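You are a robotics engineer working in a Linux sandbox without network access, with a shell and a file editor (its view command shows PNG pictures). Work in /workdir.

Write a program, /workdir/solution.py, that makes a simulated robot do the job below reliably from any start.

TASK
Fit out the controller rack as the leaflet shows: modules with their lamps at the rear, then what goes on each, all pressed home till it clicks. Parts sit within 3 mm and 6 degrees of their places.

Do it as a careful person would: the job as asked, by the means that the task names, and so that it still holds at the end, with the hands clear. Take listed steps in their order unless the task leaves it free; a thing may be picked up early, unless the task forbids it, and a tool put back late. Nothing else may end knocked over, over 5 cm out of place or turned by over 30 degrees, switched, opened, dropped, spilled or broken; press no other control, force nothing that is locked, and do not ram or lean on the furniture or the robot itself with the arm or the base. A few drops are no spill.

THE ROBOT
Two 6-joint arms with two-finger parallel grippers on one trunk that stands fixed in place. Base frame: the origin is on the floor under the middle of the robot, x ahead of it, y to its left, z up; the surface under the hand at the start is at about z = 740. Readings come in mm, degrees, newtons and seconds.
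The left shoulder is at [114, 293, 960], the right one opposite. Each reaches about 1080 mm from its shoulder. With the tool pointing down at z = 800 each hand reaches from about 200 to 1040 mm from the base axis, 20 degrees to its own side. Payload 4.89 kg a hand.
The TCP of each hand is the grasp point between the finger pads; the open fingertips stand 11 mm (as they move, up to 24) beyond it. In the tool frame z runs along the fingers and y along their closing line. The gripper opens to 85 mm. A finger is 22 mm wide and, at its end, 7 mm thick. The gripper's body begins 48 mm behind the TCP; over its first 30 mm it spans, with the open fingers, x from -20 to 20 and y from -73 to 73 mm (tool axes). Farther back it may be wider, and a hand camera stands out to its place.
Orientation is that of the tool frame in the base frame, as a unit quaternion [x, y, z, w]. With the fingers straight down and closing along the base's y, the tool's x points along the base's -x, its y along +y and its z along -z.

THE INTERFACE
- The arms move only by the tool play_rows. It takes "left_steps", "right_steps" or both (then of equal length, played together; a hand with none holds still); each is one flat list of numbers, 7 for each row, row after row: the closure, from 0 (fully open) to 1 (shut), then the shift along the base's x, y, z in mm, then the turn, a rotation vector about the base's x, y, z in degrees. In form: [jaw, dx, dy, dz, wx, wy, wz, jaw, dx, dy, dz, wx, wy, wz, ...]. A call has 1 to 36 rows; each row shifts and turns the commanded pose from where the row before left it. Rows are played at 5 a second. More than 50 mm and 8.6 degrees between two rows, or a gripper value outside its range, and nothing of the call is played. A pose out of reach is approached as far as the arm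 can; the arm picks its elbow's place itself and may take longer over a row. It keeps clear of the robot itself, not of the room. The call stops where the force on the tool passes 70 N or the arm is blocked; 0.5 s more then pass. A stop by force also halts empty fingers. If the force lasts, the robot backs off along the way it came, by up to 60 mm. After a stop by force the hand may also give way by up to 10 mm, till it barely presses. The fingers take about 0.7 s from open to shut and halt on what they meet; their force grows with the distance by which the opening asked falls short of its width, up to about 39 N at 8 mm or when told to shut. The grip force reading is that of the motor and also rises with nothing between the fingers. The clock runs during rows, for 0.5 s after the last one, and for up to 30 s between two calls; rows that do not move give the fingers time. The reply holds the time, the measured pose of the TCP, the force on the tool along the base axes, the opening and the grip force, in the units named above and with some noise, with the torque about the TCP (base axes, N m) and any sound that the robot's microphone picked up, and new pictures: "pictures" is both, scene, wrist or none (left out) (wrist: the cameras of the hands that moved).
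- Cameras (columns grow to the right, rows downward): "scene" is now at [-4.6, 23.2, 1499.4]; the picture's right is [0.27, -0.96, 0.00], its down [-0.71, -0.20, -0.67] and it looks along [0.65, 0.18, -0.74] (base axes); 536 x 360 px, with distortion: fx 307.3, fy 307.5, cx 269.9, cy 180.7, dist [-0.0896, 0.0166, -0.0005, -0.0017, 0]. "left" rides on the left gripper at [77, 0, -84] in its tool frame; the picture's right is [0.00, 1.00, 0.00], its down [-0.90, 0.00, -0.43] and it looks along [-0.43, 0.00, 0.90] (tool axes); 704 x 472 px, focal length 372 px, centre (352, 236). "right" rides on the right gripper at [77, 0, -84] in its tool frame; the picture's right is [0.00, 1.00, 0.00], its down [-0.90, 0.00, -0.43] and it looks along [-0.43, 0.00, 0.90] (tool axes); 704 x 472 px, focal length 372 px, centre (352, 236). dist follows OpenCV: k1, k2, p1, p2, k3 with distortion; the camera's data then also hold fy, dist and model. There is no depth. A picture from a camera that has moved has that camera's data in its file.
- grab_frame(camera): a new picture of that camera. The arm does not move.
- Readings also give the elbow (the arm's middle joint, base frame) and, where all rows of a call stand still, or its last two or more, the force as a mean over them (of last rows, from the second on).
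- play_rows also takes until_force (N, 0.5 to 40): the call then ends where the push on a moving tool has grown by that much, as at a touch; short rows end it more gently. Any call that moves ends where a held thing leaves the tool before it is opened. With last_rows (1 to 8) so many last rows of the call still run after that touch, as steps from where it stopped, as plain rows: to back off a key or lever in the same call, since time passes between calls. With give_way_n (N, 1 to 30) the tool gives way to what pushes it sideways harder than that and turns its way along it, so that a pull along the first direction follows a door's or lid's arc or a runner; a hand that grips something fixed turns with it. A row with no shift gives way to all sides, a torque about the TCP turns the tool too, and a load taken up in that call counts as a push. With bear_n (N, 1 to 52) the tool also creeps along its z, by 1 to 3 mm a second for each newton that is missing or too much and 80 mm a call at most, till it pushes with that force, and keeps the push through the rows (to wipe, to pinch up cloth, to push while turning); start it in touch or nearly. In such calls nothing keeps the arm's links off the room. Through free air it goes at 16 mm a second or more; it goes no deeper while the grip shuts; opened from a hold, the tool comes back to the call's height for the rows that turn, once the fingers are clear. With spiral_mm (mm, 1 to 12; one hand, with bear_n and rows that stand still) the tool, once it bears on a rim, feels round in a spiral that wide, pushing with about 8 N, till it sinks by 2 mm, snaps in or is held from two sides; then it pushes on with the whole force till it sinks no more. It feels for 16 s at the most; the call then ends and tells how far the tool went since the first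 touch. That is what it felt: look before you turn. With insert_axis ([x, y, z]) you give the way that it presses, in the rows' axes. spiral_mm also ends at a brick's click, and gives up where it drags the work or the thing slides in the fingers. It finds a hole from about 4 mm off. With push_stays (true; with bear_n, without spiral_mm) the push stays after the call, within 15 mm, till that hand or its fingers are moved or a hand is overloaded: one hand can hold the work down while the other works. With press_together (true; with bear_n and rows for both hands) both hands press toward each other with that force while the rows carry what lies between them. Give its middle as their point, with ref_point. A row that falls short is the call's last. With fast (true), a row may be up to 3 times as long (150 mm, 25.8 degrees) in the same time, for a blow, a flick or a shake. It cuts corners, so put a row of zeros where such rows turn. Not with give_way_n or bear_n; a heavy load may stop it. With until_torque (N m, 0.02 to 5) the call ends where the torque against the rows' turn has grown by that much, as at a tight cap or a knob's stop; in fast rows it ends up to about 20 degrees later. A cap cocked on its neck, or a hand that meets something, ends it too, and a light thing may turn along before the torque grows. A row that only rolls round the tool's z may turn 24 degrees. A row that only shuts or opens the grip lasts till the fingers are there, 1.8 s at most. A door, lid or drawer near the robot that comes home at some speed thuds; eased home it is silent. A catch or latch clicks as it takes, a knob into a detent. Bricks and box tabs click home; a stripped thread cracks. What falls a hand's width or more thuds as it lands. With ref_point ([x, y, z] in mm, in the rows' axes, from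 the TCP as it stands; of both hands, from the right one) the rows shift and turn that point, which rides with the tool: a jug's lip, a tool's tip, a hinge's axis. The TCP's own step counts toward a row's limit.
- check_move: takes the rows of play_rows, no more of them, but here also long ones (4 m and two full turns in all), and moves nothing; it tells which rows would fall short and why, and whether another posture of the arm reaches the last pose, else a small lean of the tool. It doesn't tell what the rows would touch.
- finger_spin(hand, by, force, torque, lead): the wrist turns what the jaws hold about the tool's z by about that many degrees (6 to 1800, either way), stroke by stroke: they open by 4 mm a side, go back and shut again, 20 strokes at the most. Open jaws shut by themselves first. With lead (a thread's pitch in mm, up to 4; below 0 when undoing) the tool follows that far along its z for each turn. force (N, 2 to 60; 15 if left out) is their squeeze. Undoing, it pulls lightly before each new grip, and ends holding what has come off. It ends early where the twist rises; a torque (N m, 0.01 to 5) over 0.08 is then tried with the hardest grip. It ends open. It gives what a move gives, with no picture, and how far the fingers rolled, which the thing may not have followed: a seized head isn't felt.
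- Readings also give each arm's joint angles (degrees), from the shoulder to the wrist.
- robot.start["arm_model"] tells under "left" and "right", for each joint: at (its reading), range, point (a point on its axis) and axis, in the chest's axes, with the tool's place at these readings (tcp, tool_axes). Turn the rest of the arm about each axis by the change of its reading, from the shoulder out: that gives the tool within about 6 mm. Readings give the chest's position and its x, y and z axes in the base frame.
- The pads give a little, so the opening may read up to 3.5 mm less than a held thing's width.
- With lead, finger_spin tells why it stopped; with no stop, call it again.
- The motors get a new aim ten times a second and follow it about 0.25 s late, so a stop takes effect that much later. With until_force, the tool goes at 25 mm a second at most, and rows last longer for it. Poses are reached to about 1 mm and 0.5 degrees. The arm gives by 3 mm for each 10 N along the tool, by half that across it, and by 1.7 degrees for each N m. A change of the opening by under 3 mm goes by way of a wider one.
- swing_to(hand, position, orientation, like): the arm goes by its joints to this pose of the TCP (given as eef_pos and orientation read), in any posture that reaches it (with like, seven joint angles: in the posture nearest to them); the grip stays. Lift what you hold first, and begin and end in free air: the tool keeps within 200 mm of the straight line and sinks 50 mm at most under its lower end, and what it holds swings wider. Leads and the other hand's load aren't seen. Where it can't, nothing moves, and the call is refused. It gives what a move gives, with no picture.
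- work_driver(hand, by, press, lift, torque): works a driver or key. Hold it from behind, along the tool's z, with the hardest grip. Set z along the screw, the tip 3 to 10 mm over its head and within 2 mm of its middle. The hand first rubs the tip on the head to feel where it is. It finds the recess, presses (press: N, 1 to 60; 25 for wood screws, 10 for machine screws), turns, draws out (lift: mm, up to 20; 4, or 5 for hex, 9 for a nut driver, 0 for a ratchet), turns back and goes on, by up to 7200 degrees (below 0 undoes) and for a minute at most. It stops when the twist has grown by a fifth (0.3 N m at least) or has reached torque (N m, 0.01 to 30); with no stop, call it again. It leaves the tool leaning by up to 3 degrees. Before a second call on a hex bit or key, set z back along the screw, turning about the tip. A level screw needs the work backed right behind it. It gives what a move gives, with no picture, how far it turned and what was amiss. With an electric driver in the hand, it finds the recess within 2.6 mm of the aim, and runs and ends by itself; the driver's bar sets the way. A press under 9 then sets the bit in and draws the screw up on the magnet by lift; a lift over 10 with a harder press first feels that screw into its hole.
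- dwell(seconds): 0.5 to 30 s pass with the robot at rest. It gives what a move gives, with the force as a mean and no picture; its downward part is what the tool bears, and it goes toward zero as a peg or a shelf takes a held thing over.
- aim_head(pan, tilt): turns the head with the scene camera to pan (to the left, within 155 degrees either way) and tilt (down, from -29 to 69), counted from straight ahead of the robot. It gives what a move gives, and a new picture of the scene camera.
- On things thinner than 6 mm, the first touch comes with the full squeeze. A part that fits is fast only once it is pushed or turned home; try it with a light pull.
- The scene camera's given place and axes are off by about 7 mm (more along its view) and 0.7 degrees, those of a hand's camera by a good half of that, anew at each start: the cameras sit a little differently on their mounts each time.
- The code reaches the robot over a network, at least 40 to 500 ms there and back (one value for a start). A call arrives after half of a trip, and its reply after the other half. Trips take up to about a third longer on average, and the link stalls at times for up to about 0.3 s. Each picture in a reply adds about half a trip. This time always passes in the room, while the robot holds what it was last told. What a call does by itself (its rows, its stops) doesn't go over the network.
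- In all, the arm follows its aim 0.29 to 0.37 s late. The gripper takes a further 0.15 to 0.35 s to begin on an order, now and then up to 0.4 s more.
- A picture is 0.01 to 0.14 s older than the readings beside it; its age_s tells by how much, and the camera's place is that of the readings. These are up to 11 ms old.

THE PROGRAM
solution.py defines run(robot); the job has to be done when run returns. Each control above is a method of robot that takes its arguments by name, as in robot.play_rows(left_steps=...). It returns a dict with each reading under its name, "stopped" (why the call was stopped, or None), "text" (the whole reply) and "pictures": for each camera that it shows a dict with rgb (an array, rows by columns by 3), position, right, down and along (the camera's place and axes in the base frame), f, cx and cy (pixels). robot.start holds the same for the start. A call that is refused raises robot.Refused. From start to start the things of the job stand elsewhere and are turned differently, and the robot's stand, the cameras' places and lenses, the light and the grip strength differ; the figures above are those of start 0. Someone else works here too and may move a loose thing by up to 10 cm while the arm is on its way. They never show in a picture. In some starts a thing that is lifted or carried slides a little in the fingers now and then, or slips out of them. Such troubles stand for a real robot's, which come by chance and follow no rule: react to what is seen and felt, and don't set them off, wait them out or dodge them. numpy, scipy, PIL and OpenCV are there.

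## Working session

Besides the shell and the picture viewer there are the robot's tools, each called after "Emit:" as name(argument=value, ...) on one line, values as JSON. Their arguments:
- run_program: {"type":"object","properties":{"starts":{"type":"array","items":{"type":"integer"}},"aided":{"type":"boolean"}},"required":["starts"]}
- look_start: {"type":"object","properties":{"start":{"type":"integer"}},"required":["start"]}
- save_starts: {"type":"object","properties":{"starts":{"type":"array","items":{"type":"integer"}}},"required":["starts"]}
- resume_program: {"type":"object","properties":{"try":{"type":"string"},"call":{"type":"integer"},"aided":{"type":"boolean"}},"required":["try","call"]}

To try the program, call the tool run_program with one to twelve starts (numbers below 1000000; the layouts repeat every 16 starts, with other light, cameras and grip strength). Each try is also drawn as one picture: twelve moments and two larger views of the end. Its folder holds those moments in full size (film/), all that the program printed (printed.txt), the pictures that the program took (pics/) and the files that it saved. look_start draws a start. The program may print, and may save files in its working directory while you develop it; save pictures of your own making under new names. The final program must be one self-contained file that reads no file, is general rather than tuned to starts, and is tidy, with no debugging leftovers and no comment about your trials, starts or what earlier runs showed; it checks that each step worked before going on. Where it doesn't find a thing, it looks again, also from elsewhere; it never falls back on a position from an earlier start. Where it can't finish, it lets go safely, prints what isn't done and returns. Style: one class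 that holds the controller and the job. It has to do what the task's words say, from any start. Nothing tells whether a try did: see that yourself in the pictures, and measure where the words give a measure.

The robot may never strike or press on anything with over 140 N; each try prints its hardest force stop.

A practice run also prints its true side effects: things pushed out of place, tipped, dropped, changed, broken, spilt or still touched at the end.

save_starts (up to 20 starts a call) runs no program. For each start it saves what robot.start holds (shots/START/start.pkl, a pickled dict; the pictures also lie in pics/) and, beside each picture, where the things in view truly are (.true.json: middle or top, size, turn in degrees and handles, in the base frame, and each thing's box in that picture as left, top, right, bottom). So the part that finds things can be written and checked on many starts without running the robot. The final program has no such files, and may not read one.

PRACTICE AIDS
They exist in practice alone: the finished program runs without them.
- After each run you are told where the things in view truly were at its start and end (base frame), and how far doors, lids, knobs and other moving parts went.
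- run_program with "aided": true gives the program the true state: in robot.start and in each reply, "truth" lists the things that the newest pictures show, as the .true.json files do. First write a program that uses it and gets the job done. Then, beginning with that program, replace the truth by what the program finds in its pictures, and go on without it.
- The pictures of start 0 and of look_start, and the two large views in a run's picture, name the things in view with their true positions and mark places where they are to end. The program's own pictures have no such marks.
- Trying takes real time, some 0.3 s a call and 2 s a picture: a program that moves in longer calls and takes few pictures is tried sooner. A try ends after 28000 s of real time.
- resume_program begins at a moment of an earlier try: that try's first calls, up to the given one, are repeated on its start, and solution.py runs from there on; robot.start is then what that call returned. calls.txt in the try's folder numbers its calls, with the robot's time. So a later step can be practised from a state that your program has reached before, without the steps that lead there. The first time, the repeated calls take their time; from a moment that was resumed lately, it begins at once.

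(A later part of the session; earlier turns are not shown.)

```bash
cd /workdir && cat src/30_see.py src/32_fit.py
```

```text
def hue_table():
    """The nearest of the HUES for each cell of a grid over log(red / green) and log(blue / green)."""
    cells = (np.stack(np.mgrid[:400, :400], -1) - 199.5) / 100
    distances = []
    for start, end, spread in HUES.values():
        way = np.subtract(end, start)
        share = np.clip((cells - start) @ way / (way @ way), 0, 1)
        distances.append(length(cells - start - share[..., None] * way) / spread)
    return np.argmin(distances, 0).astype(np.uint8)


def tones(rgb):
    logs = np.log(rgb + 7)
    return logs[..., ::2] - logs[..., 1:2]


def bench_colour(rgb):
    """The bench top's colour in a picture, or None if too little of it shows."""
    bench = (length(tones(rgb) - HUES["bench"][0]) < 0.11) & (rgb[..., 1] > 45)
    return np.median(rgb[bench], 0) if bench.mean() > 0.12 else None


def colour_labels(rgb, table):
    """Each pixel's index in HUES. What is nearly black counts as grey, though it may mirror the bench or the board."""
    cells, names = np.clip(tones(rgb) * 100 + 200, 0, 399).astype(int), list(HUES)
    labels = table[cells[..., 0], cells[..., 1]]
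    labels[(labels <= names.index("board")) & (rgb.sum(2) < 135)] = names.index("grey")
    return labels


def labelled(view, *names):
    return np.isin(view.labels, [list(HUES).index(name) for name in names])


def cue_picture(view, cue):
    """How strongly each pixel shows a cue: a lamp, darkness, fine grain, or print."""
    if cue == "lamp":
        return 2 * cv2.GaussianBlur(np.float32(labelled(view, "lamp") + 0.5 * labelled(view, "green")), (0, 0), 1.5)
    shade = np.log(view.rgb @ np.ones(3, np.float32) + 20)
    if cue == "dark":
        return -2 * shade
    grain = 40 * np.abs(shade - cv2.GaussianBlur(shade, (0, 0), 1.0))
    return grain if cue == "grain" else np.minimum(grain, 0.9)


def contrast(steps):
    """How much steps of colour stand out; those of hue count for more than those of brightness."""
    return length(steps @ np.float32([[1 / 3, 1.5, 0], [1 / 3, -1.5, -1.5], [1 / 3, 0, 1.5]]))


def project(view, points):
    local = (points - view.frame[:3, 3]) @ view.frame[:3, :3]
    return local[..., :2] / np.maximum(local[..., 2:], 5) * view.focal + view.centre


def on_level(view, pixels, height):
    """Where the rays through the pixels meet a level plane."""
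    rays = np.insert((pixels - view.centre) / view.focal, 2, 1, -1) @ view.frame[:3, :3].T
    return view.frame[:3, 3] + rays * ((height - view.frame[2, 3]) / np.minimum(rays[..., 2:], -1e-3))


def sample(image, pixels, border=cv2.BORDER_CONSTANT):
    """The image's values at pixels (..., 2); zero beyond its border unless that is replicated."""
    flat = np.clip(pixels, -2e4, 2e4).reshape(-1, 2).astype(np.float32)
    rows = np.resize(flat, (len(flat) // 256 + 1, 256, 2))
    values = cv2.remap(image.astype(np.float32, copy=False), rows, None, cv2.INTER_LINEAR, borderMode=border)
    return values.reshape(-1, *image.shape[2:])[:len(flat)].reshape(pixels.shape[:-1] + image.shape[2:])


def covered(view, boxes, margin=0.0):
    """The pixels that the boxes cover."""
    mask = np.zeros(view.labels.shape, np.uint8)
    for frame, half in boxes:
        outline = np.clip(project(view, apply(frame, CORNERS * (half + margin))), -2e4, 2e4)
        cv2.fillConvexPoly(mask, cv2.convexHull(np.round(outline).astype(np.int32)), 1)
    return mask > 0


def pad_places(view, height):
    """The middles of all blobs that might be the rack's contact pads, as pixels and on the pads' level."""
    gold = cv2.morphologyEx(labelled(view, "board", "yellow", "lamp", "green").astype(np.uint8), cv2.MORPH_CLOSE, None)
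    count, blobs, stats, middles = cv2.connectedComponentsWithStats(gold)
    strength, pixels = -tones(view.rgb)[..., 1], []
    for blob in range(1, count):
        left, top, wide, high, area = stats[blob]
        ray = on_level(view, middles[blob], height) - view.frame[:3, 3]
        window = np.s_[max(top - 4, 0):top + high + 4, max(left - 4, 0):left + wide + 4]
        size = area * (ray @ view.frame[:3, 2]) ** 3 / -ray[2] / view.focal ** 2
        whole = blobs[window].shape == (high + 8, wide + 8) and not view.blind[window].any()
        if whole and 0.3 < size / PAD_AREA < 1.5:
            near = cv2.dilate((blobs[window] == blob).astype(np.uint8), None, iterations=3)
            low, full = np.median(strength[window][near == 0]), np.median(strength[window][blobs[window] == blob])
            moments = cv2.moments(np.clip((strength[window] - low) / (full - low) * 2 - 0.3, 0, 1) * near)
            pixels.append(np.array([moments["m10"], moments["m01"]]) / max(moments["m00"], 1e-6) + (left - 4, top - 4))
    pixels = np.reshape(pixels, (-1, 2))
    return pixels, on_level(view, pixels, height)


def rack_in(view, level):
    """The rack's frame from the pattern of its contact pads, with the pads met and their pixels; None if not seen."""
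    pixels, places = pad_places(view, level + PADS[0, 2])
    best, least = None, np.inf
    for (one, two), (first, last) in product(permutations(range(len(places)), 2), [(0, 5), (0, 4), (1, 5)]):
        way = (places[two] - places[one]) / (PADS[last, 0] - PADS[first, 0])
        if abs(length(way) - 1) < 0.13:
            expected = places[one] + np.outer(PADS[:, 0] - PADS[first, 0], way)
            gaps = length(expected[:, None] - places)
            met, misfit = gaps.min(1) < 2.5, np.minimum(gaps.min(1), 2.5).sum()
            if met.sum() >= 5 and misfit < least:
                axes = turn(Z, np.degrees(np.arctan2(way[1], way[0])))
                best, least = Record(rack=pose(expected.mean(0) - axes @ PADS.mean(0), axes), pads=PADS[met],
                                     pixels=pixels[gaps.argmin(1)[met]]), misfit
    return best


def make_part(name, hue, size, seat, socket=None, module=None):
    """A part with its boxes, its seat in the rack's frame and the marks that tell which way round it is.

    A mark is a cue, a face's normal, and three rows of points on that face: the cue is strong only on the first.
    """
    half, is_module = np.array(size) / 2, socket is not None
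    boxes = [(np.eye(4), half)]
    if is_module:
        rim = np.array([socket[0] / 2 + 2.8, socket[1] / 2 + 2.8, SOCKET_DEPTH / 2])
        boxes.append((pose([0, SOCKET_Y, half[2] + rim[2]]), rim))
        lamps = np.array([[[x, y, half[2]] for x in (-5, 0, 5)] for y in (LAMP_Y, 12, -LAMP_Y)])
        label = np.array([[[x, -half[1], z + up] for x in (-5, -2, 2, 5) for up in (-2, 0, 2)] for z in (19.5, -20, -23)])
        marks = [("lamp", Z, lamps), ("print", -Y, label)]
    elif name == "memory cartridge":
        ribs = np.array([[[x, half[1], z * side] for x in (-5, -2, 2, 5) for z in (2, 3.5, 5, 6.5)] for side in (1, -1, -1)])
        marks = [("grain", side * Y, ribs * (1, side, 1)) for side in (-1, 1)]
    else:
        wires = (-5, 5) if name == "power connector" else np.arange(-12.5, 13, 5)
        holes = np.array([[[half[0], y, z] for y in wires] for z in (2.2, -2.4, 6.8)])
        marks = [("dark", side * X, holes * (side, 1, 1)) for side in (-1, 1)]
    alike = QUARTER_TURNS[length(np.abs(QUARTER_TURNS) @ half - half) < (8 if is_module else 2)]
    return Record(name=name, hue=hue, half=half, is_module=is_module, boxes=boxes, marks=marks, alike=pose(axes=alike),
                  seat=pose(seat), depth=SLOT_DEPTH if is_module else SOCKET_DEPTH, module=module,
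                  grasps=grasps_of(half, is_module), frame=None, oriented=False, held=False, given_up=False,
                  seated=False, clicked=False, pressed=False, offset=np.zeros(3), tries=0, bias=np.zeros((3, 3)))


def hover_height(part, home):
    """How high over its target a part is brought: over a seat, clear of the neighbours."""
    return 2 * part.half[2] + part.depth + 10 if home else 22


def parts_of_leaflet():
    """All parts in the order of fitting."""
    modules = [make_part(*module, (x, 0, SLOT_FLOOR + module[2][2] / 2), top[2])
               for x, (module, top) in zip(SLOTS, LEAFLET)]
    tops = [make_part(*top, module.seat[:3, 3] + (0, SOCKET_Y, module.half[2] + top[2][2] / 2), module=module)
            for module, (_, top) in zip(modules, LEAFLET)]
    return modules + [tops[slot] for slot in FITTING_ORDER]


def grasps_of(half, is_module):
    """Ways to hold a box: tool poses in its frame, the axis and width gripped, and a cost for a poor hold."""
    pad = np.array([[x, 0, -z] for x in np.arange(-10.5, 11) for z in np.arange(0.5, 38)])
    good_area, offsets, step = (620, (0, 12), 7.5) if is_module else (260, (0, 2, 4, 6, 8, 11, 14), 1.5)
    grasps = []
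    for axis, side, angle in product(range(3), (-1, 1), range(0, 360, 15)):
        closing = side * np.eye(3)[axis]
        along = turn(closing, angle) @ (Y if axis == 2 else -Z)
        axes, extent = np.column_stack([np.cross(closing, along), closing, along]), np.abs(along) @ half
        socket = SOCKET_DEPTH * (is_module and axis == 2)
        width = 2 * half[axis] + socket
        for offset, bite in product(np.union1d(offsets, np.negative(offsets)), np.arange(7, min(1.6 * extent, 38), step)):
            tip = axes @ (offset, 0, bite - extent)
            touch = tip + pad @ axes.T
            touch = touch[(np.abs(touch) < half).all(1)]
            if len(touch) > 0.22 * good_area:
                cost = max(good_area / len(touch), 1) + length(touch.mean(0)) / length(half) + abs(offset) / 40
                grasps.append((pose(tip - tip_reach(width) * along + socket / 2 * Z, axes), axis, width, cost))
    return Record(**dict(zip(("tools", "axes", "widths", "costs"), map(np.array, zip(*grasps)))))


def workable(tools, widths, level):
    """Which of the tool poses, shut to these widths, point downward enough and keep the gripper above the level."""
    good = angle_to(tools[:, :3, 2], -Z) < 63
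    for width in np.unique(widths):
        which = np.nonzero(good & (widths == width))[0]
        corners = np.concatenate([apply(frame, CORNERS * half) for frame, half in gripper_boxes(width)])
        good[which] = (tools[which, 2, :3] @ corners.T).min(1, initial=0) + tools[which, 2, 3] > level
    return good


def sunk(frames, half, level):
    """How far the lowest corner of a box at these frames lies under the level."""
    return level - frames[..., 2, 3] + np.abs(frames[..., 2, :3]) @ half


def running_sums(weights):
    """Running sums along the rows of a weight picture and of its magnitude, for outline_sums."""
    sums = np.cumsum(np.dstack([weights, np.abs(weights)]), 1, dtype=np.float32)
    sums[[0, -1]] = 0
    return sums


def outline_sums(view, sums, frames, half, count=18):
    """The sums of the weights and of their magnitudes within the outline of a box at each frame, as (n, 2)."""
    corners = project(view, apply(frames, CORNERS * half)).astype(np.float32)
    top, height = corners[..., 1].min(1)[:, None], np.ptp(corners[..., 1], axis=1)[:, None]
    rows = top + height * np.linspace(0.5 / count, 1 - 0.5 / count, count, dtype=np.float32)
    start = corners[:, EDGES[:, 0], None]
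    way = corners[:, EDGES[:, 1], None] - start
    share = (rows[:, None] - start[..., 1]) / (way[..., 1] + 1e-4)
    crosses, columns = np.abs(share - 0.5) <= 0.5001, start[..., 0] + share * way[..., 0] - 0.5
    left, right = (sample(sums, np.stack([ends, rows], -1), cv2.BORDER_REPLICATE)
                   for ends in (np.where(crosses, columns, 1e6).min(1), np.where(crosses, columns, -1e6).max(1)))
    return (right - left).mean(1) * height


def climb(score, frames, spread, rounds, tries=20, floor=None):
    """Improves each of the frames by random nudges that shrink from round to round; the best come first."""
    random, values = np.random.default_rng(0), score(frames)
    for scale in np.geomspace(1, 0.12, rounds):
        changes = random.normal(size=(len(frames), tries, 6)) * spread * scale
        trials = nudged(frames[:, None], changes * (random.random(changes.shape) < 0.6))
        if floor is not None:
            trials[..., 2, 3] += np.maximum(sunk(trials, *floor), 0)
        trials = np.concatenate([frames[:, None], trials], 1)
        scores = np.column_stack([values, score(trials[:, 1:].reshape(-1, 4, 4)).reshape(-1, tries)])
        frames, values = trials[np.arange(len(trials)), scores.argmax(1)], scores.max(1)
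    return frames[np.argsort(-values)]


def mark_evidence(part, frames, views, screens):
    """How clearly the part's marks show where each of the frames has them: about 1 if so, 0 or less if not."""
    (total, weight), screens = np.zeros((2, len(frames))), grown(screens, 2)
    for view, (cue, normal, rows) in product(views, part.marks):
        points, eye = apply(frames, rows.reshape(-1, 3)), view.frame[:3, 3]
        sight, pixels = eye - points.mean(1), project(view, points).reshape(len(frames), 3, -1, 2)
        clear = (sample(~view.blind, pixels) > 0.99) & ~hidden(eye, points.reshape(-1, 3), screens).reshape(pixels.shape[:-1])
        values, clear = sample(cue_picture(view, cue), pixels), clear.all(1)
        facing = (unit(sight) * (frames[:, :3, :3] @ normal)).sum(1)
        worth = np.clip(facing - 0.2, 0, 0.6) * (view.focal / length(sight)) ** 2
        if cue in ("grain", "print"):
            worth *= facing * view.focal / length(sight) > 0.75
        total += worth * ((values[:, 0] - values[:, 1:].mean(1)) * clear).mean(1)
        weight += worth * clear.mean(1)
    return total / (weight + 0.1)


def edge_points(boxes):
    """Points along the edges of boxes, with each edge's direction and the normals of its two faces."""
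    points, ways, normals = [], [], []
    for (own, half), (one, two) in product(boxes, CORNERS[EDGES]):
        count = int(np.clip(length((two - one) * half) / 3, 1, 12))
        shares = (np.arange(count) + 0.8) / (count + 0.6)
        points.append(apply(own, (one + np.outer(shares, two - one)) * (half - 0.15)))
        ways += [own[:3, :3] @ (two - one) / 2] * count
        normals += [np.diag(one)[one == two] @ own[:3, :3].T] * count
    return np.concatenate(points), np.array(ways), np.array(normals)


def edge_matches(view, edges, frame, screens, reach):
    """Pairs the edge points in sight with the strongest steps of colour across them, within about reach mm."""
    points, ways, normals = edges
    posed, eye = apply(frame, points), view.frame[:3, 3]
    sight = unit(eye - posed)
    facing = np.einsum("nfi,ni->nf", normals @ frame[:3, :3].T, sight)
    pixels = project(view, posed)
    along = project(view, posed + ways @ frame[:3, :3].T) - pixels
    across, scale = unit(along)[:, ::-1] * (1, -1), view.focal / length(eye - frame[:3, 3])
    steps = np.arange(-1.6, 1.61, 0.1) * max(reach * scale, 1.5)
    lines = pixels[:, None] + steps[:, None] * across[:, None]
    seen = (facing.max(1) > 0.15) & (length(along) > 0.3 * scale) & (sample(~view.blind, lines).min(1) > 0.99)
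    seen &= ~hidden(eye, posed + sight, screens)
    lines, across = lines[seen], across[seen]
    rise = contrast(sample(view.rgb, lines + 0.7 * across[:, None]) - sample(view.rgb, lines - 0.7 * across[:, None]))
    peaks = (rise[:, 1:-1] >= rise[:, :-2]) & (rise[:, 1:-1] >= rise[:, 2:])
    merit = peaks * np.sqrt(rise[:, 1:-1]) * np.exp(-2 * (steps[1:-1] / steps[-1]) ** 2)
    index, best = np.arange(len(rise)), merit.argmax(1) + 1
    before, peak, after = (rise[index, best + shift] for shift in (-1, 0, 1))
    offset = steps[best] + (steps[1] - steps[0]) * np.clip((after - before) / (4 * peak - 2 * (before + after) + 1e-6), -1, 1)
    return Record(view=view, points=points[seen], across=across, scale=scale, outline=facing[seen].min(1) < 0,
                  targets=pixels[seen] + offset[:, None] * across, weights=np.clip(peak / 14, 0, 1) * peaks.any(1))


def snapped(boxes, frame, views, screens, freedom=(4, 4, 4, 8, 8, 8), reaches=(3, 2, 1.2, 1.2)):
    """Fits the boxes' edges to the pictures, nudging the frame about as far as freedom allows along its own axes.

    Also gives the share of the outline that lies on a step of colour.
    """
    edges, change = edge_points(boxes), np.zeros(6)

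    def moved(trial):
        return frame @ nudged(np.eye(4), trial * freedom)

    def offsets(trial):
        fitted = moved(trial)
        return [((project(match.view, apply(fitted, match.points)) - match.targets) * match.across).sum(1)
                for match in matches]

    for reach in reaches:
        at = moved(change)
        matches = [edge_matches(view, edges, at, screens + placed(boxes, at), reach) for view in views]
        weights = np.concatenate([match.weights for match in matches])
        pixel = np.concatenate([np.full(len(match.weights), max(0.5, 0.3 * match.scale)) for match in matches])
        change = least_squares(lambda trial: np.concatenate([np.concatenate(offsets(trial)) * weights / pixel, trial]),
                               change, loss="cauchy", f_scale=reach / 1.2, max_nfev=12).x
    met = (np.abs(np.concatenate(offsets(change))) < 2 * pixel) & (weights > 0.3)
    outline = np.concatenate([match.outline for match in matches])
    return moved(change), met[outline].sum() / (outline.sum() + 3)


def face_points(boxes, eye, step):
    """Points on the faces of the boxes that show from eye, and a little beyond their edges."""
    points = []
    for (own, half), axis, side in product(boxes, range(3), (-1, 1)):
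        spans = [[side * size] if index == axis else np.arange(-size - 1.2, size + 1.2, step)
                 for index, size in enumerate(half)]
        face = apply(own, np.stack(np.meshgrid(*spans), -1).reshape(-1, 3))
        points.append(face[unit(eye - face) @ own[:3, axis] * side > 0.1])
    points = np.concatenate(points)
    return points[~hidden(eye, points + 0.5 * unit(eye - points), boxes)]


def slid(part, grip, before, after):
    """The part's frame in the tool's, from how it has moved between two views of the hand's camera, and the match.

    A part may slide between the pads and turn about their axis; mostly it slides the way that its weight pulls.
    """
    eye = inverse(before.tool @ grip) @ before.frame
    points = face_points(part.boxes, eye[:3, 3], 1.1 if part.is_module else 0.6)
    points = points[sample(~before.blind, project(before, apply(before.tool @ grip, points))) > 0.99]
    pull = unit(-(before.tool[2, :3] + after.tool[2, :3]) * (1, 0, 1))

    def steps_in(view):
        return np.dstack([np.sqrt(contrast(np.gradient(view.rgb, axis=axis)) + 1) for axis in (0, 1)])

    def pattern(view, steps, frames):
        values = sample(steps, project(view, apply(view.tool @ frames, points))).reshape(len(frames), -1)
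        return unit(values - values.mean(1, keepdims=True))

    def match(frames):
        return pattern(after, now, frames) @ then

    def score(frames):
        change = difference(grip, frames)
        down = np.maximum(change[:, :3] @ pull, 0)
        odd = length(change[:, :3] - np.outer(down, pull)) / 1.5 + length(change[:, 3:]) / 3
        return match(frames) - 0.02 * odd - 0.001 * down

    now, then = steps_in(after), pattern(before, steps_in(before), grip[None])[0]
    ways = np.concatenate([np.outer(np.arange(-8, 17, 0.8), pull), np.outer(np.arange(-6, 7), np.cross(Y, pull))])
    starts = pose(ways) @ grip
    best = climb(score, starts[np.argsort(-score(starts))[:3]], (1.5, 0, 1.5, 0, 3, 0), 12)[0]
    return best, match(best[None])[0]
```

```bash
cd /workdir && cat src/38_class.py src/40_motion.py src/50_find.py
```

```text
class Job:
    """The controller and the job."""

    def __init__(self, robot):
        self.robot, self.reply, self.clicks = robot, robot.start, 0
        self.bases = {hand: np.add(robot.start["chest position"], robot.start["arm_model"][hand]["point"][0])
                      for hand in SIDE}
        self.hand, self.closure = "right", dict.fromkeys(SIDE, 0.0)
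        self.hues = hue_table()
        self.gains = dict.fromkeys([*SIDE, "scene"], np.float32(1))
        self.mounts = dict.fromkeys([*SIDE, "scene"], np.zeros(7))
        self.level, self.racks = BENCH_LEVEL, {}
        self.rack = self.heading = self.bench = self.board = self.leaflet = self.bare = self.clutter = None
        self.overview, self.trouble, self.carrying = [], None, None
        self.parts, self.random = parts_of_leaflet(), np.random.default_rng(0)

    # ------------------------------------------------------------------ the arms

    def tool(self, hand):
        return pose(self.reply[f"{hand}_eef_pos"], Rotation.from_quat(self.reply[f"{hand}_orientation"]).as_matrix())

    def force(self):
        return np.array(self.reply[f"{self.hand}_force"])

    def width(self, hand):
        return float(np.clip(self.reply[f"{hand}_grip_width"], 0, FULL_OPENING))

    def posture(self, hand, tools):
        """Solves the arm for tool poses: whether it reaches them, its azimuth and roll, and balls that cover it."""
        side, base = SIDE[hand], self.bases[hand]
        along = tools[:, :3, 2]
        wrist = tools[:, :3, 3] - WRIST_TO_TCP * along
        radius = np.maximum(length((wrist - base)[:, :2]), WRIST_OFFSET)
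        azimuth = np.arctan2(*(wrist - base)[:, 1::-1].T) + side * np.arcsin(WRIST_OFFSET / radius)
        ahead = np.stack([np.cos(azimuth), np.sin(azimuth), 0 * azimuth], 1)
        across = np.cross(Z, ahead)
        link = np.cross(along, across)
        bend, link = length(link), unit(link)
        middle = wrist - WRIST_LINK * link
        end = middle + side * (WRIST_OFFSET - 7) * across
        out, up = ((end - base) * ahead).sum(1), (end - base)[:, 2]
        span = np.hypot(out, up)
        rise = np.arctan2(up, out) + np.arccos(
            np.clip((UPPER_ARM ** 2 + span ** 2 - FOREARM ** 2) / (2 * UPPER_ARM * span), -1, 1))
        elbow = base + UPPER_ARM * (np.cos(rise)[:, None] * ahead + np.sin(rise)[:, None] * Z)
        nose = -tools[:, :3, 0]
        roll = np.degrees(np.arctan2(-(np.cross(link, nose) * along).sum(1), (link * nose).sum(1)))
        balls = [(wrist + 60 * along, 42), (wrist + 20 * along, 45), (wrist - 20 * along, 50), (wrist - 50 * link, 50),
                 (middle - 12 * link, 58), ((middle + end) / 2, 62), (end + side * 13 * across, 70),
                 (elbow, 62), (elbow - side * 130 * across, 62)]
        balls += [(end + (elbow - end) * share, 62) for share in (0.15, 0.3, 0.5, 0.75)]
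        reaches = (radius > 200) & (span > 260) & (span < 803) & (out > 60) & (bend > 0.4) & (np.abs(roll) < 171)
        reaches &= (-side * np.degrees(azimuth) < 50) & (length(middle[:, :2]) > 255) & (length(wrist[:, :2]) > 255)
        return Record(reaches=reaches, azimuth=np.degrees(azimuth), roll=roll, span=span,
                      centres=np.stack([ball[0] for ball in balls], 1), radii=np.array([ball[1] for ball in balls]))

    def arm_gaps(self, hand, tools, boxes):
        """The arm's room from the boxes, beyond a margin; far below zero where it doesn't reach."""
        arm = self.posture(hand, tools)
        gaps = (point_gaps(arm.centres, boxes).min(2) - arm.radii).min(1) - 10
        return np.where(arm.reaches, gaps, -1000)

    def gaps(self, hand, tools, riders, boxes):
        """The least room that the arm and what rides on the tool have at each of the tool poses."""
        gaps = self.arm_gaps(hand, tools, boxes)
        worth = gaps > -100
        gaps[worth] = np.minimum(gaps[worth], box_gaps(tools[worth], riders, boxes))
        return gaps

    def glide(self, hand, start, end, step=42.0, spin=7.8):
        """Poses from start (left out) to end, turning the way that the wrist's range allows."""
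        arm = self.posture(hand, np.array([start, end]))
        (lean0, yaw0), (lean1, yaw1) = lean_and_yaw(start[:3, :3]), lean_and_yaw(end[:3, :3])
        near = arm.azimuth + arm.roll
        yaw0, yaw1 = near + wrapped(np.array([yaw0, yaw1]) - near)
        if length(difference(start, end)[3:]) < 6:
            yaw1 = yaw0 + wrapped(yaw1 - yaw0)
        swing = np.hypot(length(lean1 - lean0), yaw1 - yaw0) + 0.3 * min(length(lean1 - lean0), abs(yaw1 - yaw0))
        count = int(max(length(end[:3, 3] - start[:3, 3]) / step, swing / spin)) + 1
        share = np.arange(1, count + 1) / count
        return pose(start[:3, 3] + np.outer(share, end[:3, 3] - start[:3, 3]),
                    tool_axes(lean0 + np.outer(share, lean1 - lean0), yaw0 + share * (yaw1 - yaw0)))

    def route(self, hand, start, goal, riders, boxes):
        """The corners of a free way from start to goal, as low as may be; None if there is none.

        Straight above its ends the way may be as tight as they are; the farther from there, the more room it needs.
        """
        ends = self.gaps(hand, np.array([start, goal]), riders, boxes)
        if ends[1] < -100:
            return None

        def free(corners):
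            path = np.concatenate([self.glide(hand, a, b, 14.0, 6.0) for a, b in zip([start] + corners, corners)])
            away = length(path[:, None, :2, 3] - np.array([start[:2, 3], goal[:2, 3]]))
            away += length(path[:, None, :3, :3] - np.array([start[:3, :3], goal[:3, :3]])).sum(-1) * 30
            needed = np.where(away < 2, ends - 1.5, np.maximum(ends - 1.5, 0) + away / 7).min(1).clip(max=9)
            rolls = self.posture(hand, np.concatenate([[start], path])).roll
            if np.abs(np.diff(rolls)).max() > 90 or (self.arm_gaps(hand, path, boxes) < needed).any():
                return False
            return (box_gaps(path, riders, boxes) >= needed).all()

        return next(filter(free, self.ways(hand, start, goal)), None)

    def ways(self, hand, start, goal):
        """Ways from start to goal as lists of corners, the plainest first."""
        def up_from(tool, height, inward=0):
            """Straight up as far as the arm reaches, then on to the full height that much nearer to the shoulder."""
            tools = pose(np.outer(np.linspace(0, max(height - tool[2, 3], 0), 12), Z)) @ tool
            top = tools[np.cumprod(self.posture(hand, tools[1:]).reaches).sum()]
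            nearer = pose(inward * unit((self.bases[hand] - tool[:3, 3]) * (1, 1, 0))) @ tools[-1]
            return [top, nearer] if inward else [top]

        yield [goal]
        heights = min(start[2, 3], goal[2, 3]) + np.array([25, 50, 80, 110, 150, 200, 270])
        for (first, last), height in product([(0, 0), (80, 0), (0, 80), (80, 80), (170, 170)], heights):
            yield [*up_from(start, height, first), *up_from(goal, height, last)[::-1], goal]
        middle = (start[:3, 3] + goal[:3, 3]) / 2
        upright = [tool_axes(np.zeros(3), lean_and_yaw(tool[:3, :3])[1]) for tool in (start, goal)]
        for height, (back, aside) in product(heights[2:], [(0, 0), (90, 0), (90, 100), (180, 60), (0, 120)]):
            via = middle[0] - back, middle[1] - aside * np.sign(middle[1] - 50), max(height, self.level + 150)
            for axes in ([start[:3, :3], goal[:3, :3]], upright):
                yield [*up_from(start, height), *pose(via, axes), *up_from(goal, height), goal]

    def listen(self):
        """Counts the clicks. After a pop, no part that was pressed home can be trusted to be so."""
        heard = " ".join(line for line in self.reply["text"].splitlines() if line.startswith("heard"))
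        self.clicks += "snap" in heard or "click" in heard
        if "pop" in heard:
            for part in self.parts:
                part.clicked = False

    def play(self, hand, changes, **options):
        """Plays rows of shifts and turns with the fingers as last told; False if the call was stopped."""
        rows = [[self.closure[hand], *change] for change in np.asarray(changes, float).tolist()]
        for first in range(0, len(rows), 36):
            self.reply = self.robot.play_rows(**{f"{hand}_steps": sum(rows[first:first + 36], [])}, **options)
            self.listen()
            if self.reply["stopped"]:
                return False
        return True

    def move(self, hand, corners, step=42.0, **options):
        """Moves straight from corner to corner; False if stopped or left short."""
        at, changes = self.tool(hand), []
        for corner in corners:
            if length(difference(at, corner)) < 0.05:
                continue
            path = np.concatenate([[at], self.glide(hand, at, corner, step)])
            changes += [*difference(path[:-1], path[1:]), np.zeros(6)]
            at = corner
        if changes and not self.play(hand, changes, **options):
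            return False
        if not options and length(difference(self.tool(hand), at)) > 4:
            self.play(hand, np.zeros((2, 6)))
        return length(difference(self.tool(hand), at)) < 8

    def set_fingers(self, hand, opening):
        self.closure[hand] = float(np.clip(1 - opening / FULL_OPENING, 0, 1))
        return self.play(hand, np.zeros((3, 6)))

    def travel(self, hand, goal, load=(), boxes=None):
        """Takes a free way to the goal, with the load's boxes riding on the tool; False if it didn't get there."""
        riders = gripper_boxes(self.width(hand)) + list(load)
        corners = self.route(hand, self.tool(hand), goal, riders, self.obstacles() if boxes is None else boxes)
        return corners is not None and self.move(hand, corners)

    def parking(self, hand):
        return pose(self.bases[hand] + ([270, -110, 170] if hand == "left" else [330, -30, 140]), DOWN)

    def parked_arm(self, working):
        """Boxes round the other arm, once it is parked."""
        other = "left" if working == "right" else "right"
        tool = self.parking(other)
        arm = self.posture(other, tool[None])
        links = [(pose(centre), np.full(3, radius)) for centre, radius in zip(arm.centres[0], arm.radii)]
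        return links + [block((-65, -80, -170), (110, 80, 30), tool)]

    def use(self, hand):
        """Makes room for this hand by parking the other."""
        other = "left" if hand == "right" else "right"
        if length(self.tool(other)[:3, 3] - self.parking(other)[:3, 3]) > 30:
            self.travel(other, self.parking(other))
        self.hand, self.rack = hand, self.racks.get(hand, self.rack)
        self.level = self.rack[2, 3]

    # ------------------------------------------------------------------ pictures

    def view_of(self, camera, picture, opening=FULL_OPENING):
        """A picture with its colours sorted and its camera's place; a hand's own fingers are marked as blind."""
        rgb, focal = picture["rgb"], picture["f"]
        centre = np.array([picture["cx"], picture["cy"]]) - 0.5
        if np.any(picture.get("dist", 0)):
            lens = np.array([[focal, 0, centre[0]], [0, focal, centre[1]], [0, 0, 1]])
            rgb = cv2.undistort(rgb, lens, np.array(picture["dist"], float))
        soft = cv2.GaussianBlur(rgb.astype(np.float32), (0, 0), 0.7)
        bench = bench_colour(soft)
        if bench is not None:
            self.gains[camera] = BENCH_RGB / bench
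        soft *= self.gains[camera]
        axes = Rotation.from_matrix(np.transpose([picture["right"], picture["down"], picture["along"]])).as_matrix()
        return self.mounted(Record(camera=camera, rgb=soft, labels=colour_labels(soft, self.hues), opening=opening,
                                   given=pose(picture["position"], axes), given_focal=focal, centre=centre))

    def mounted(self, view):
        """Puts a view's camera where it is known to sit on its mount."""
        mount = self.mounts[view.camera]
        view.frame, view.focal = view.given @ nudged(np.eye(4), mount[:6]), view.given_focal + mount[6]
        view.tool = view.given @ inverse(pose(CAMERA_PLACE, CAMERA_AXES))
        fingers = placed(finger_boxes(view.opening), view.tool) if view.camera in SIDE else []
        view.blind = covered(view, fingers, 1.5)
        return view

    def calibrate(self, hand, sightings):
        """Finds the rack and the camera's place on the hand together, from views of the contact pads."""
        start = sightings[-1][1].rack

        def misfits(guess):
            rack = nudged(start, [*guess[:3], 0, 0, guess[3]])
            errors = [guess[4:] / (15, 15, 40, 2, 2, 2, 5)]
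            for view, seen in sightings:
                camera = Record(frame=view.given @ nudged(np.eye(4), guess[4:10]), centre=view.centre,
                                focal=view.given_focal + guess[10])
                errors.append((project(camera, apply(rack, seen.pads)) - seen.pixels).ravel())
            return np.concatenate(errors)

        fit = least_squares(misfits, np.zeros(11), loss="soft_l1", f_scale=0.4)
        self.mounts[hand], self.racks[hand] = fit.x[4:], nudged(start, [*fit.x[:3], 0, 0, fit.x[3]])
        self.rack, self.level = self.racks[hand], self.racks[hand][2, 3]
        return np.median(np.abs(fit.fun[7:])) < 0.6

    # ------------------------------------------------------------------ the bench and what stands on it

    def bench_grid(self, step, low=(-330, -520), high=(520, 900)):
        """Points on the bench top's level round the rack, as (ahead, left, 3)."""
        ahead, left = np.meshgrid(*(np.arange(a, b, step) for a, b in zip(low, high)), indexing="ij")
        return apply(self.rack, np.stack([-left, ahead, 0 * left], -1).reshape(-1, 3)).reshape(*left.shape, 3)

    def fit_fixture(self, views, box, starts, inside, outside):
        """The frame on the bench at which a box covers most of one colour and least of others."""
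        sums = [running_sums((labelled(view, inside) - 4.0 * labelled(view, *outside)) * ~view.blind) for view in views]

        def score(frames):
            return sum(outline_sums(view, table, frames @ box[0], box[1], 60)[:, 0] for view, table in zip(views, sums))

        scores = np.concatenate([score(some) for some in np.array_split(starts, 12)])
        return climb(score, starts[np.argsort(-scores)[:6]], (25, 25, 0, 0, 0, 5), 14)[0]

    def map_bench(self, views):
        """Measures how far the bench top goes, and where the board and the leaflet stand."""
        grid = self.bench_grid(5)
        tops = sum(sample(labelled(view, "bench", "board") & ~view.blind, project(view, grid)) * view.focal ** 4
                   for view in views)
        sights = sum(sample(~view.blind, project(view, grid)) * view.focal ** 4 for view in views)
        top = cv2.morphologyEx((tops > 0.4 * sights).astype(np.uint8), cv2.MORPH_OPEN, np.ones((5, 5)))
        inner = apply(inverse(self.rack), grid[top > 0])
        self.bench = np.percentile(inner[:, :2], 0.02, 0), np.percentile(inner[:, :2], 99.98, 0)
        spots, yaws = self.bench_grid(50)[..., None, :], turn(Z, np.arange(0, 180, 15))
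        starts = pose(spots, yaws @ self.rack[:3, :3]).reshape(-1, 4, 4)
        self.board = self.fit_fixture(views, BOARD, starts, "board", ["bench"])
        spots, yaws = self.bench_grid(30, (80, -100), (330, 400))[..., None, :], turn(Z, [-15, 0, 15])
        starts = pose(spots, yaws @ self.rack[:3, :3]).reshape(-1, 4, 4)
        self.leaflet = self.fit_fixture(views, LEAFLET_SHEET, starts, "grey", ["bench", "board"])
        near = [view for view in views if view.camera in SIDE]
        self.leaflet = snapped([LEAFLET_SHEET], self.leaflet, near, [], (10, 10, 0, 0, 0, 3), (10, 6, 3))[0]

    def map_clutter(self, views):
        """Notes where the bench top is seen to be bare, and where something unknown lies on it."""
        grid = self.bench_grid(8).reshape(-1, 3) + 4 * Z
        known = grown(self.screens(), 5)
        bare, sights = np.zeros((2, len(grid)))
        for view in views:
            pixels = project(view, grid)
            seen = sample(~view.blind & ~covered(view, known), pixels) * (length(grid - view.frame[:3, 3]) < 600)
            bare += seen * sample(labelled(view, "bench"), pixels)
            sights += seen
        self.bare = grid[(sights > 0.9) & (bare > 0.7 * sights)] - 4 * Z
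        self.clutter = grid[(sights > 0.9) & (bare < 0.35 * sights) & self.on_bench(grid, 12)] - 4 * Z

    def on_bench(self, points, margin=0.0):
        inner = (points - self.rack[:3, 3]) @ self.rack[:3, :2]
        return ((inner > self.bench[0] + margin) & (inner < self.bench[1] - margin)).all(-1)

    def part_boxes(self, but=None):
        return [box for part in self.parts if part is not but and part.frame is not None
                for box in placed(part.boxes, part.frame)]

    def screens(self, but=None):
        """What may hide a part from the camera."""
        fixtures = placed(RACK[:2], self.rack) + placed(LEAFLET_STAND, self.leaflet)
        return self.part_boxes(but) + fixtures + placed([BOARD], pose(-0.7 * Z) @ self.board)

    # ------------------------------------------------------------------ finding parts

    def weights(self, part, view):
        """+1 where a picture has the part's colour and nothing else accounts for it, -1 on bare bench or board."""
        others = [other for other in self.parts if other is not part and other.frame is not None]
        rivals = [other for other in others if part.hue in ("grey", other.hue) or part.hue == "green" and not other.seated]
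        known = [box for other in rivals for box in placed(other.boxes, other.frame)] + placed(LEAFLET_STAND, self.leaflet)
        known += placed({"grey": RACK, "yellow": RACK[-1:]}.get(part.hue, []), self.rack)
        hued = labelled(view, part.hue, "lamp") if part.hue in ("grey", "green") else labelled(view, part.hue)
        own, bare = hued & ~covered(view, known, 1.5), labelled(view, "bench", "board")
        if part.hue == "grey":
            rows, columns = np.nonzero(own)
            own[rows, columns] = self.on_bench(on_level(view, np.column_stack([columns, rows]), self.level), 8)
        vivid = labelled(view, "red", "yellow", "blue")
        foreign = 0.4 * (~hued & (vivid | (not part.is_module)) & ~covered(view, self.screens(part)))
        return (own - np.maximum(bare, foreign)).astype(np.float32) * ~view.blind

    def fill(self, part, frame, views):
        """How well the outline at this frame is filled with the part's colour (-1 to 1), and the share of it that tells."""
        colour = seen = area = 0
        board = placed([BOARD], self.board)
        for view in views:
            outline = covered(view, [(frame, part.half - 1)])
            if hidden(view.frame[:3, 3], apply(frame, CORNERS * (part.half - 2)), board).any():
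                outline &= ~covered(view, board, 1)
            weights = self.weights(part, view)[outline]
            corners = np.clip(project(view, apply(frame, CORNERS * (part.half - 1))), -2e4, 2e4).astype(np.float32)
            colour, seen = colour + weights.sum(), seen + np.abs(weights).sum()
            area += cv2.contourArea(cv2.convexHull(corners))
        return colour / (seen + 1), seen / (area + 1)

    def in_sight(self, point, views, most=6):
        """The nearest views that have the point in their picture."""
        showing = [view for view in views if length(view.frame[:3, 3] - point) < 560
                   and (np.abs(project(view, point) - view.centre) < view.centre).all()]
        return sorted(showing, key=lambda view: length(view.frame[:3, 3] - point))[:most]

    def likely_places(self, part, views):
        """The places where the views agree best on the part's colour."""
        grid = self.bench_grid(7)[..., None, :] + np.outer(np.arange(6, 120, 11), Z)
        votes, voices = np.zeros((2,) + grid.shape[:3], np.float32)
        for view in views:
            if not hasattr(view, "cells"):
                view.cells = project(view, grid).astype(np.float32)
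            vote = sample(self.weights(part, view), view.cells)
            votes += vote
            voices += np.abs(vote)
        size = 0.075 * np.cbrt(part.half.prod())
        agreement = ndimage.gaussian_filter(np.maximum(votes / (voices + 1), -0.2), (size, size, size / 2), mode="nearest")
        agreement *= self.on_bench(grid) * np.linspace(1, 0.8, grid.shape[2])
        places = []
        while agreement.max() > 0.2 and len(places) < 5:
            places.append(grid[np.unravel_index(agreement.argmax(), agreement.shape)])
            agreement[length((grid - places[-1]) * (1, 1, 0.5)) < length(part.half) + 8] = 0
        return places

    def laid_flat(self, part, frame, slack):
        """The part's frames when flat on the bench or the board, as far as they are within slack mm of this one."""
        upward = np.abs(frame[2, :3]) > np.cos(np.radians(1.6 * slack))
        up = frame[:3, :3] @ (upward * np.sign(frame[2, :3]))
        rises = self.level + part.half @ upward + np.array([0, BOARD_HEIGHT]) - frame[2, 3]
        return [nudged(frame, [0, 0, rise, *unit(np.cross(up, Z)) * angle_to(up, Z)])
                for rise in rises if upward.any() and abs(rise) < slack]

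    def rested(self, part, frame, views, give):
        """Fits a part that lies flat, moving it by about give mm; None if it doesn't lie so."""
        for flat in self.laid_flat(part, frame, 2.5):
            upward = np.abs(flat[2, :3]) > 0.9
            return snapped(part.boxes, flat, views, self.screens(part), np.concatenate([~upward, upward]) * give)
        return None

    def fit_part(self, part, views, place, known=None):
        """The part's frame near a place, the quality of the fit, and how clearly its marks show."""
        views = self.in_sight(place, views)
        if not views:
            return Record(frame=None, quality=0, evidence=0)
        sums, screens = [running_sums(self.weights(part, view)) for view in views], self.screens(part)
        floor, size = (part.half, self.level - 0.5), length(part.half)

        def score(frames):
            return sum(outline_sums(view, table, frames, part.half)[:, 0] for view, table in zip(views, sums))

        def refined(frame):
            fits = [snapped(part.boxes[:1], start, views, screens) for start in [frame, *self.laid_flat(part, frame, 7)]]
            variants = max(fits, key=lambda fit: fit[1])[0] @ part.alike
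            odds = mark_evidence(part, variants, views, screens) + 0.05 * variants[:, 2, 2]
            likely = variants[odds >= odds.max() - 0.3] if part.is_module else variants[[odds.argmax()]]
            fit = max((snapped(part.boxes, variant, views, screens) for variant in likely), key=lambda fit: fit[1])
            frame, support = self.rested(part, fit[0], views, 3) or fit
            fill, seen = self.fill(part, frame, views)
            quality = min(support, fill + 0.25 if seen > 0.1 else 1) * (sunk(frame, *floor) < 4)
            return Record(frame=frame, quality=quality, evidence=mark_evidence(part, frame[None], views, screens)[0])

        best = Record(frame=None, quality=0, evidence=0) if known is None else refined(known)
        if best.quality < 0.8:
            resting = turn(Z, np.arange(0, 180, 15))[:, None] @ [np.eye(3), turn(X, 90), turn(Y, 90)]
            axes = np.concatenate([resting.reshape(-1, 3, 3), Rotation.random(40, random_state=0).as_matrix()])
            starts = pose(place + np.concatenate([[0 * Z], 0.2 * size * CORNERS])[:, None], axes).reshape(-1, 4, 4)
            starts[:, 2, 3] += np.maximum(sunk(starts, *floor), 0)
            starts = climb(score, starts[np.argsort(-score(starts))[:40]], [0.2 * size] * 3 + [14] * 3, 5, 12, floor)
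            found = climb(score, starts[:8], [0.1 * size] * 3 + [8] * 3, 9, 24, floor)[0]
            best = max(best, refined(found), key=lambda fit: fit.quality)
        return best

    def adopt(self, part, fit):
        """Takes over a fit if it is good enough; otherwise the part's place is unknown."""
        part.frame, part.oriented = fit.frame if fit.quality > 0.55 else None, fit.evidence > 0.3
        return part.frame is not None

    def detect(self, views):
        """Looks in the views for the parts whose places aren't known: big before small, clear before doubtful."""
        for least in (0.8, 0):
            for part in sorted(self.missing(), key=lambda part: -part.half.prod()):
                best = Record(frame=None, quality=0, evidence=0)
                for place in self.likely_places(part, views):
                    best = max(best, self.fit_part(part, views, place), key=lambda fit: fit.quality)
                    if best.quality > 0.8:
                        break
                if best.quality >= least:
                    self.adopt(part, best)

    def missing(self):
        return [part for part in self.parts if part.frame is None and not part.held]

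    def loose(self):
        return [part for part in self.parts if part.frame is not None and not part.seated]

    def review(self, views):
        """Forgets the loose parts that the views show to be gone from their places; False if there were any."""
        gone = []
        for part in self.loose():
            fill, seen = self.fill(part, part.frame, self.in_sight(part.frame[:3, 3], views))
            if seen > 0.3 and fill < 0.25:
                gone.append(part)
        for part in gone:
            self.lose(part)
        return not gone

    def lose(self, part, near=None):
        self.trouble = part.frame[:3, 3] if near is None else near
        part.frame, part.seated, part.clicked, part.held = None, False, False, False
```

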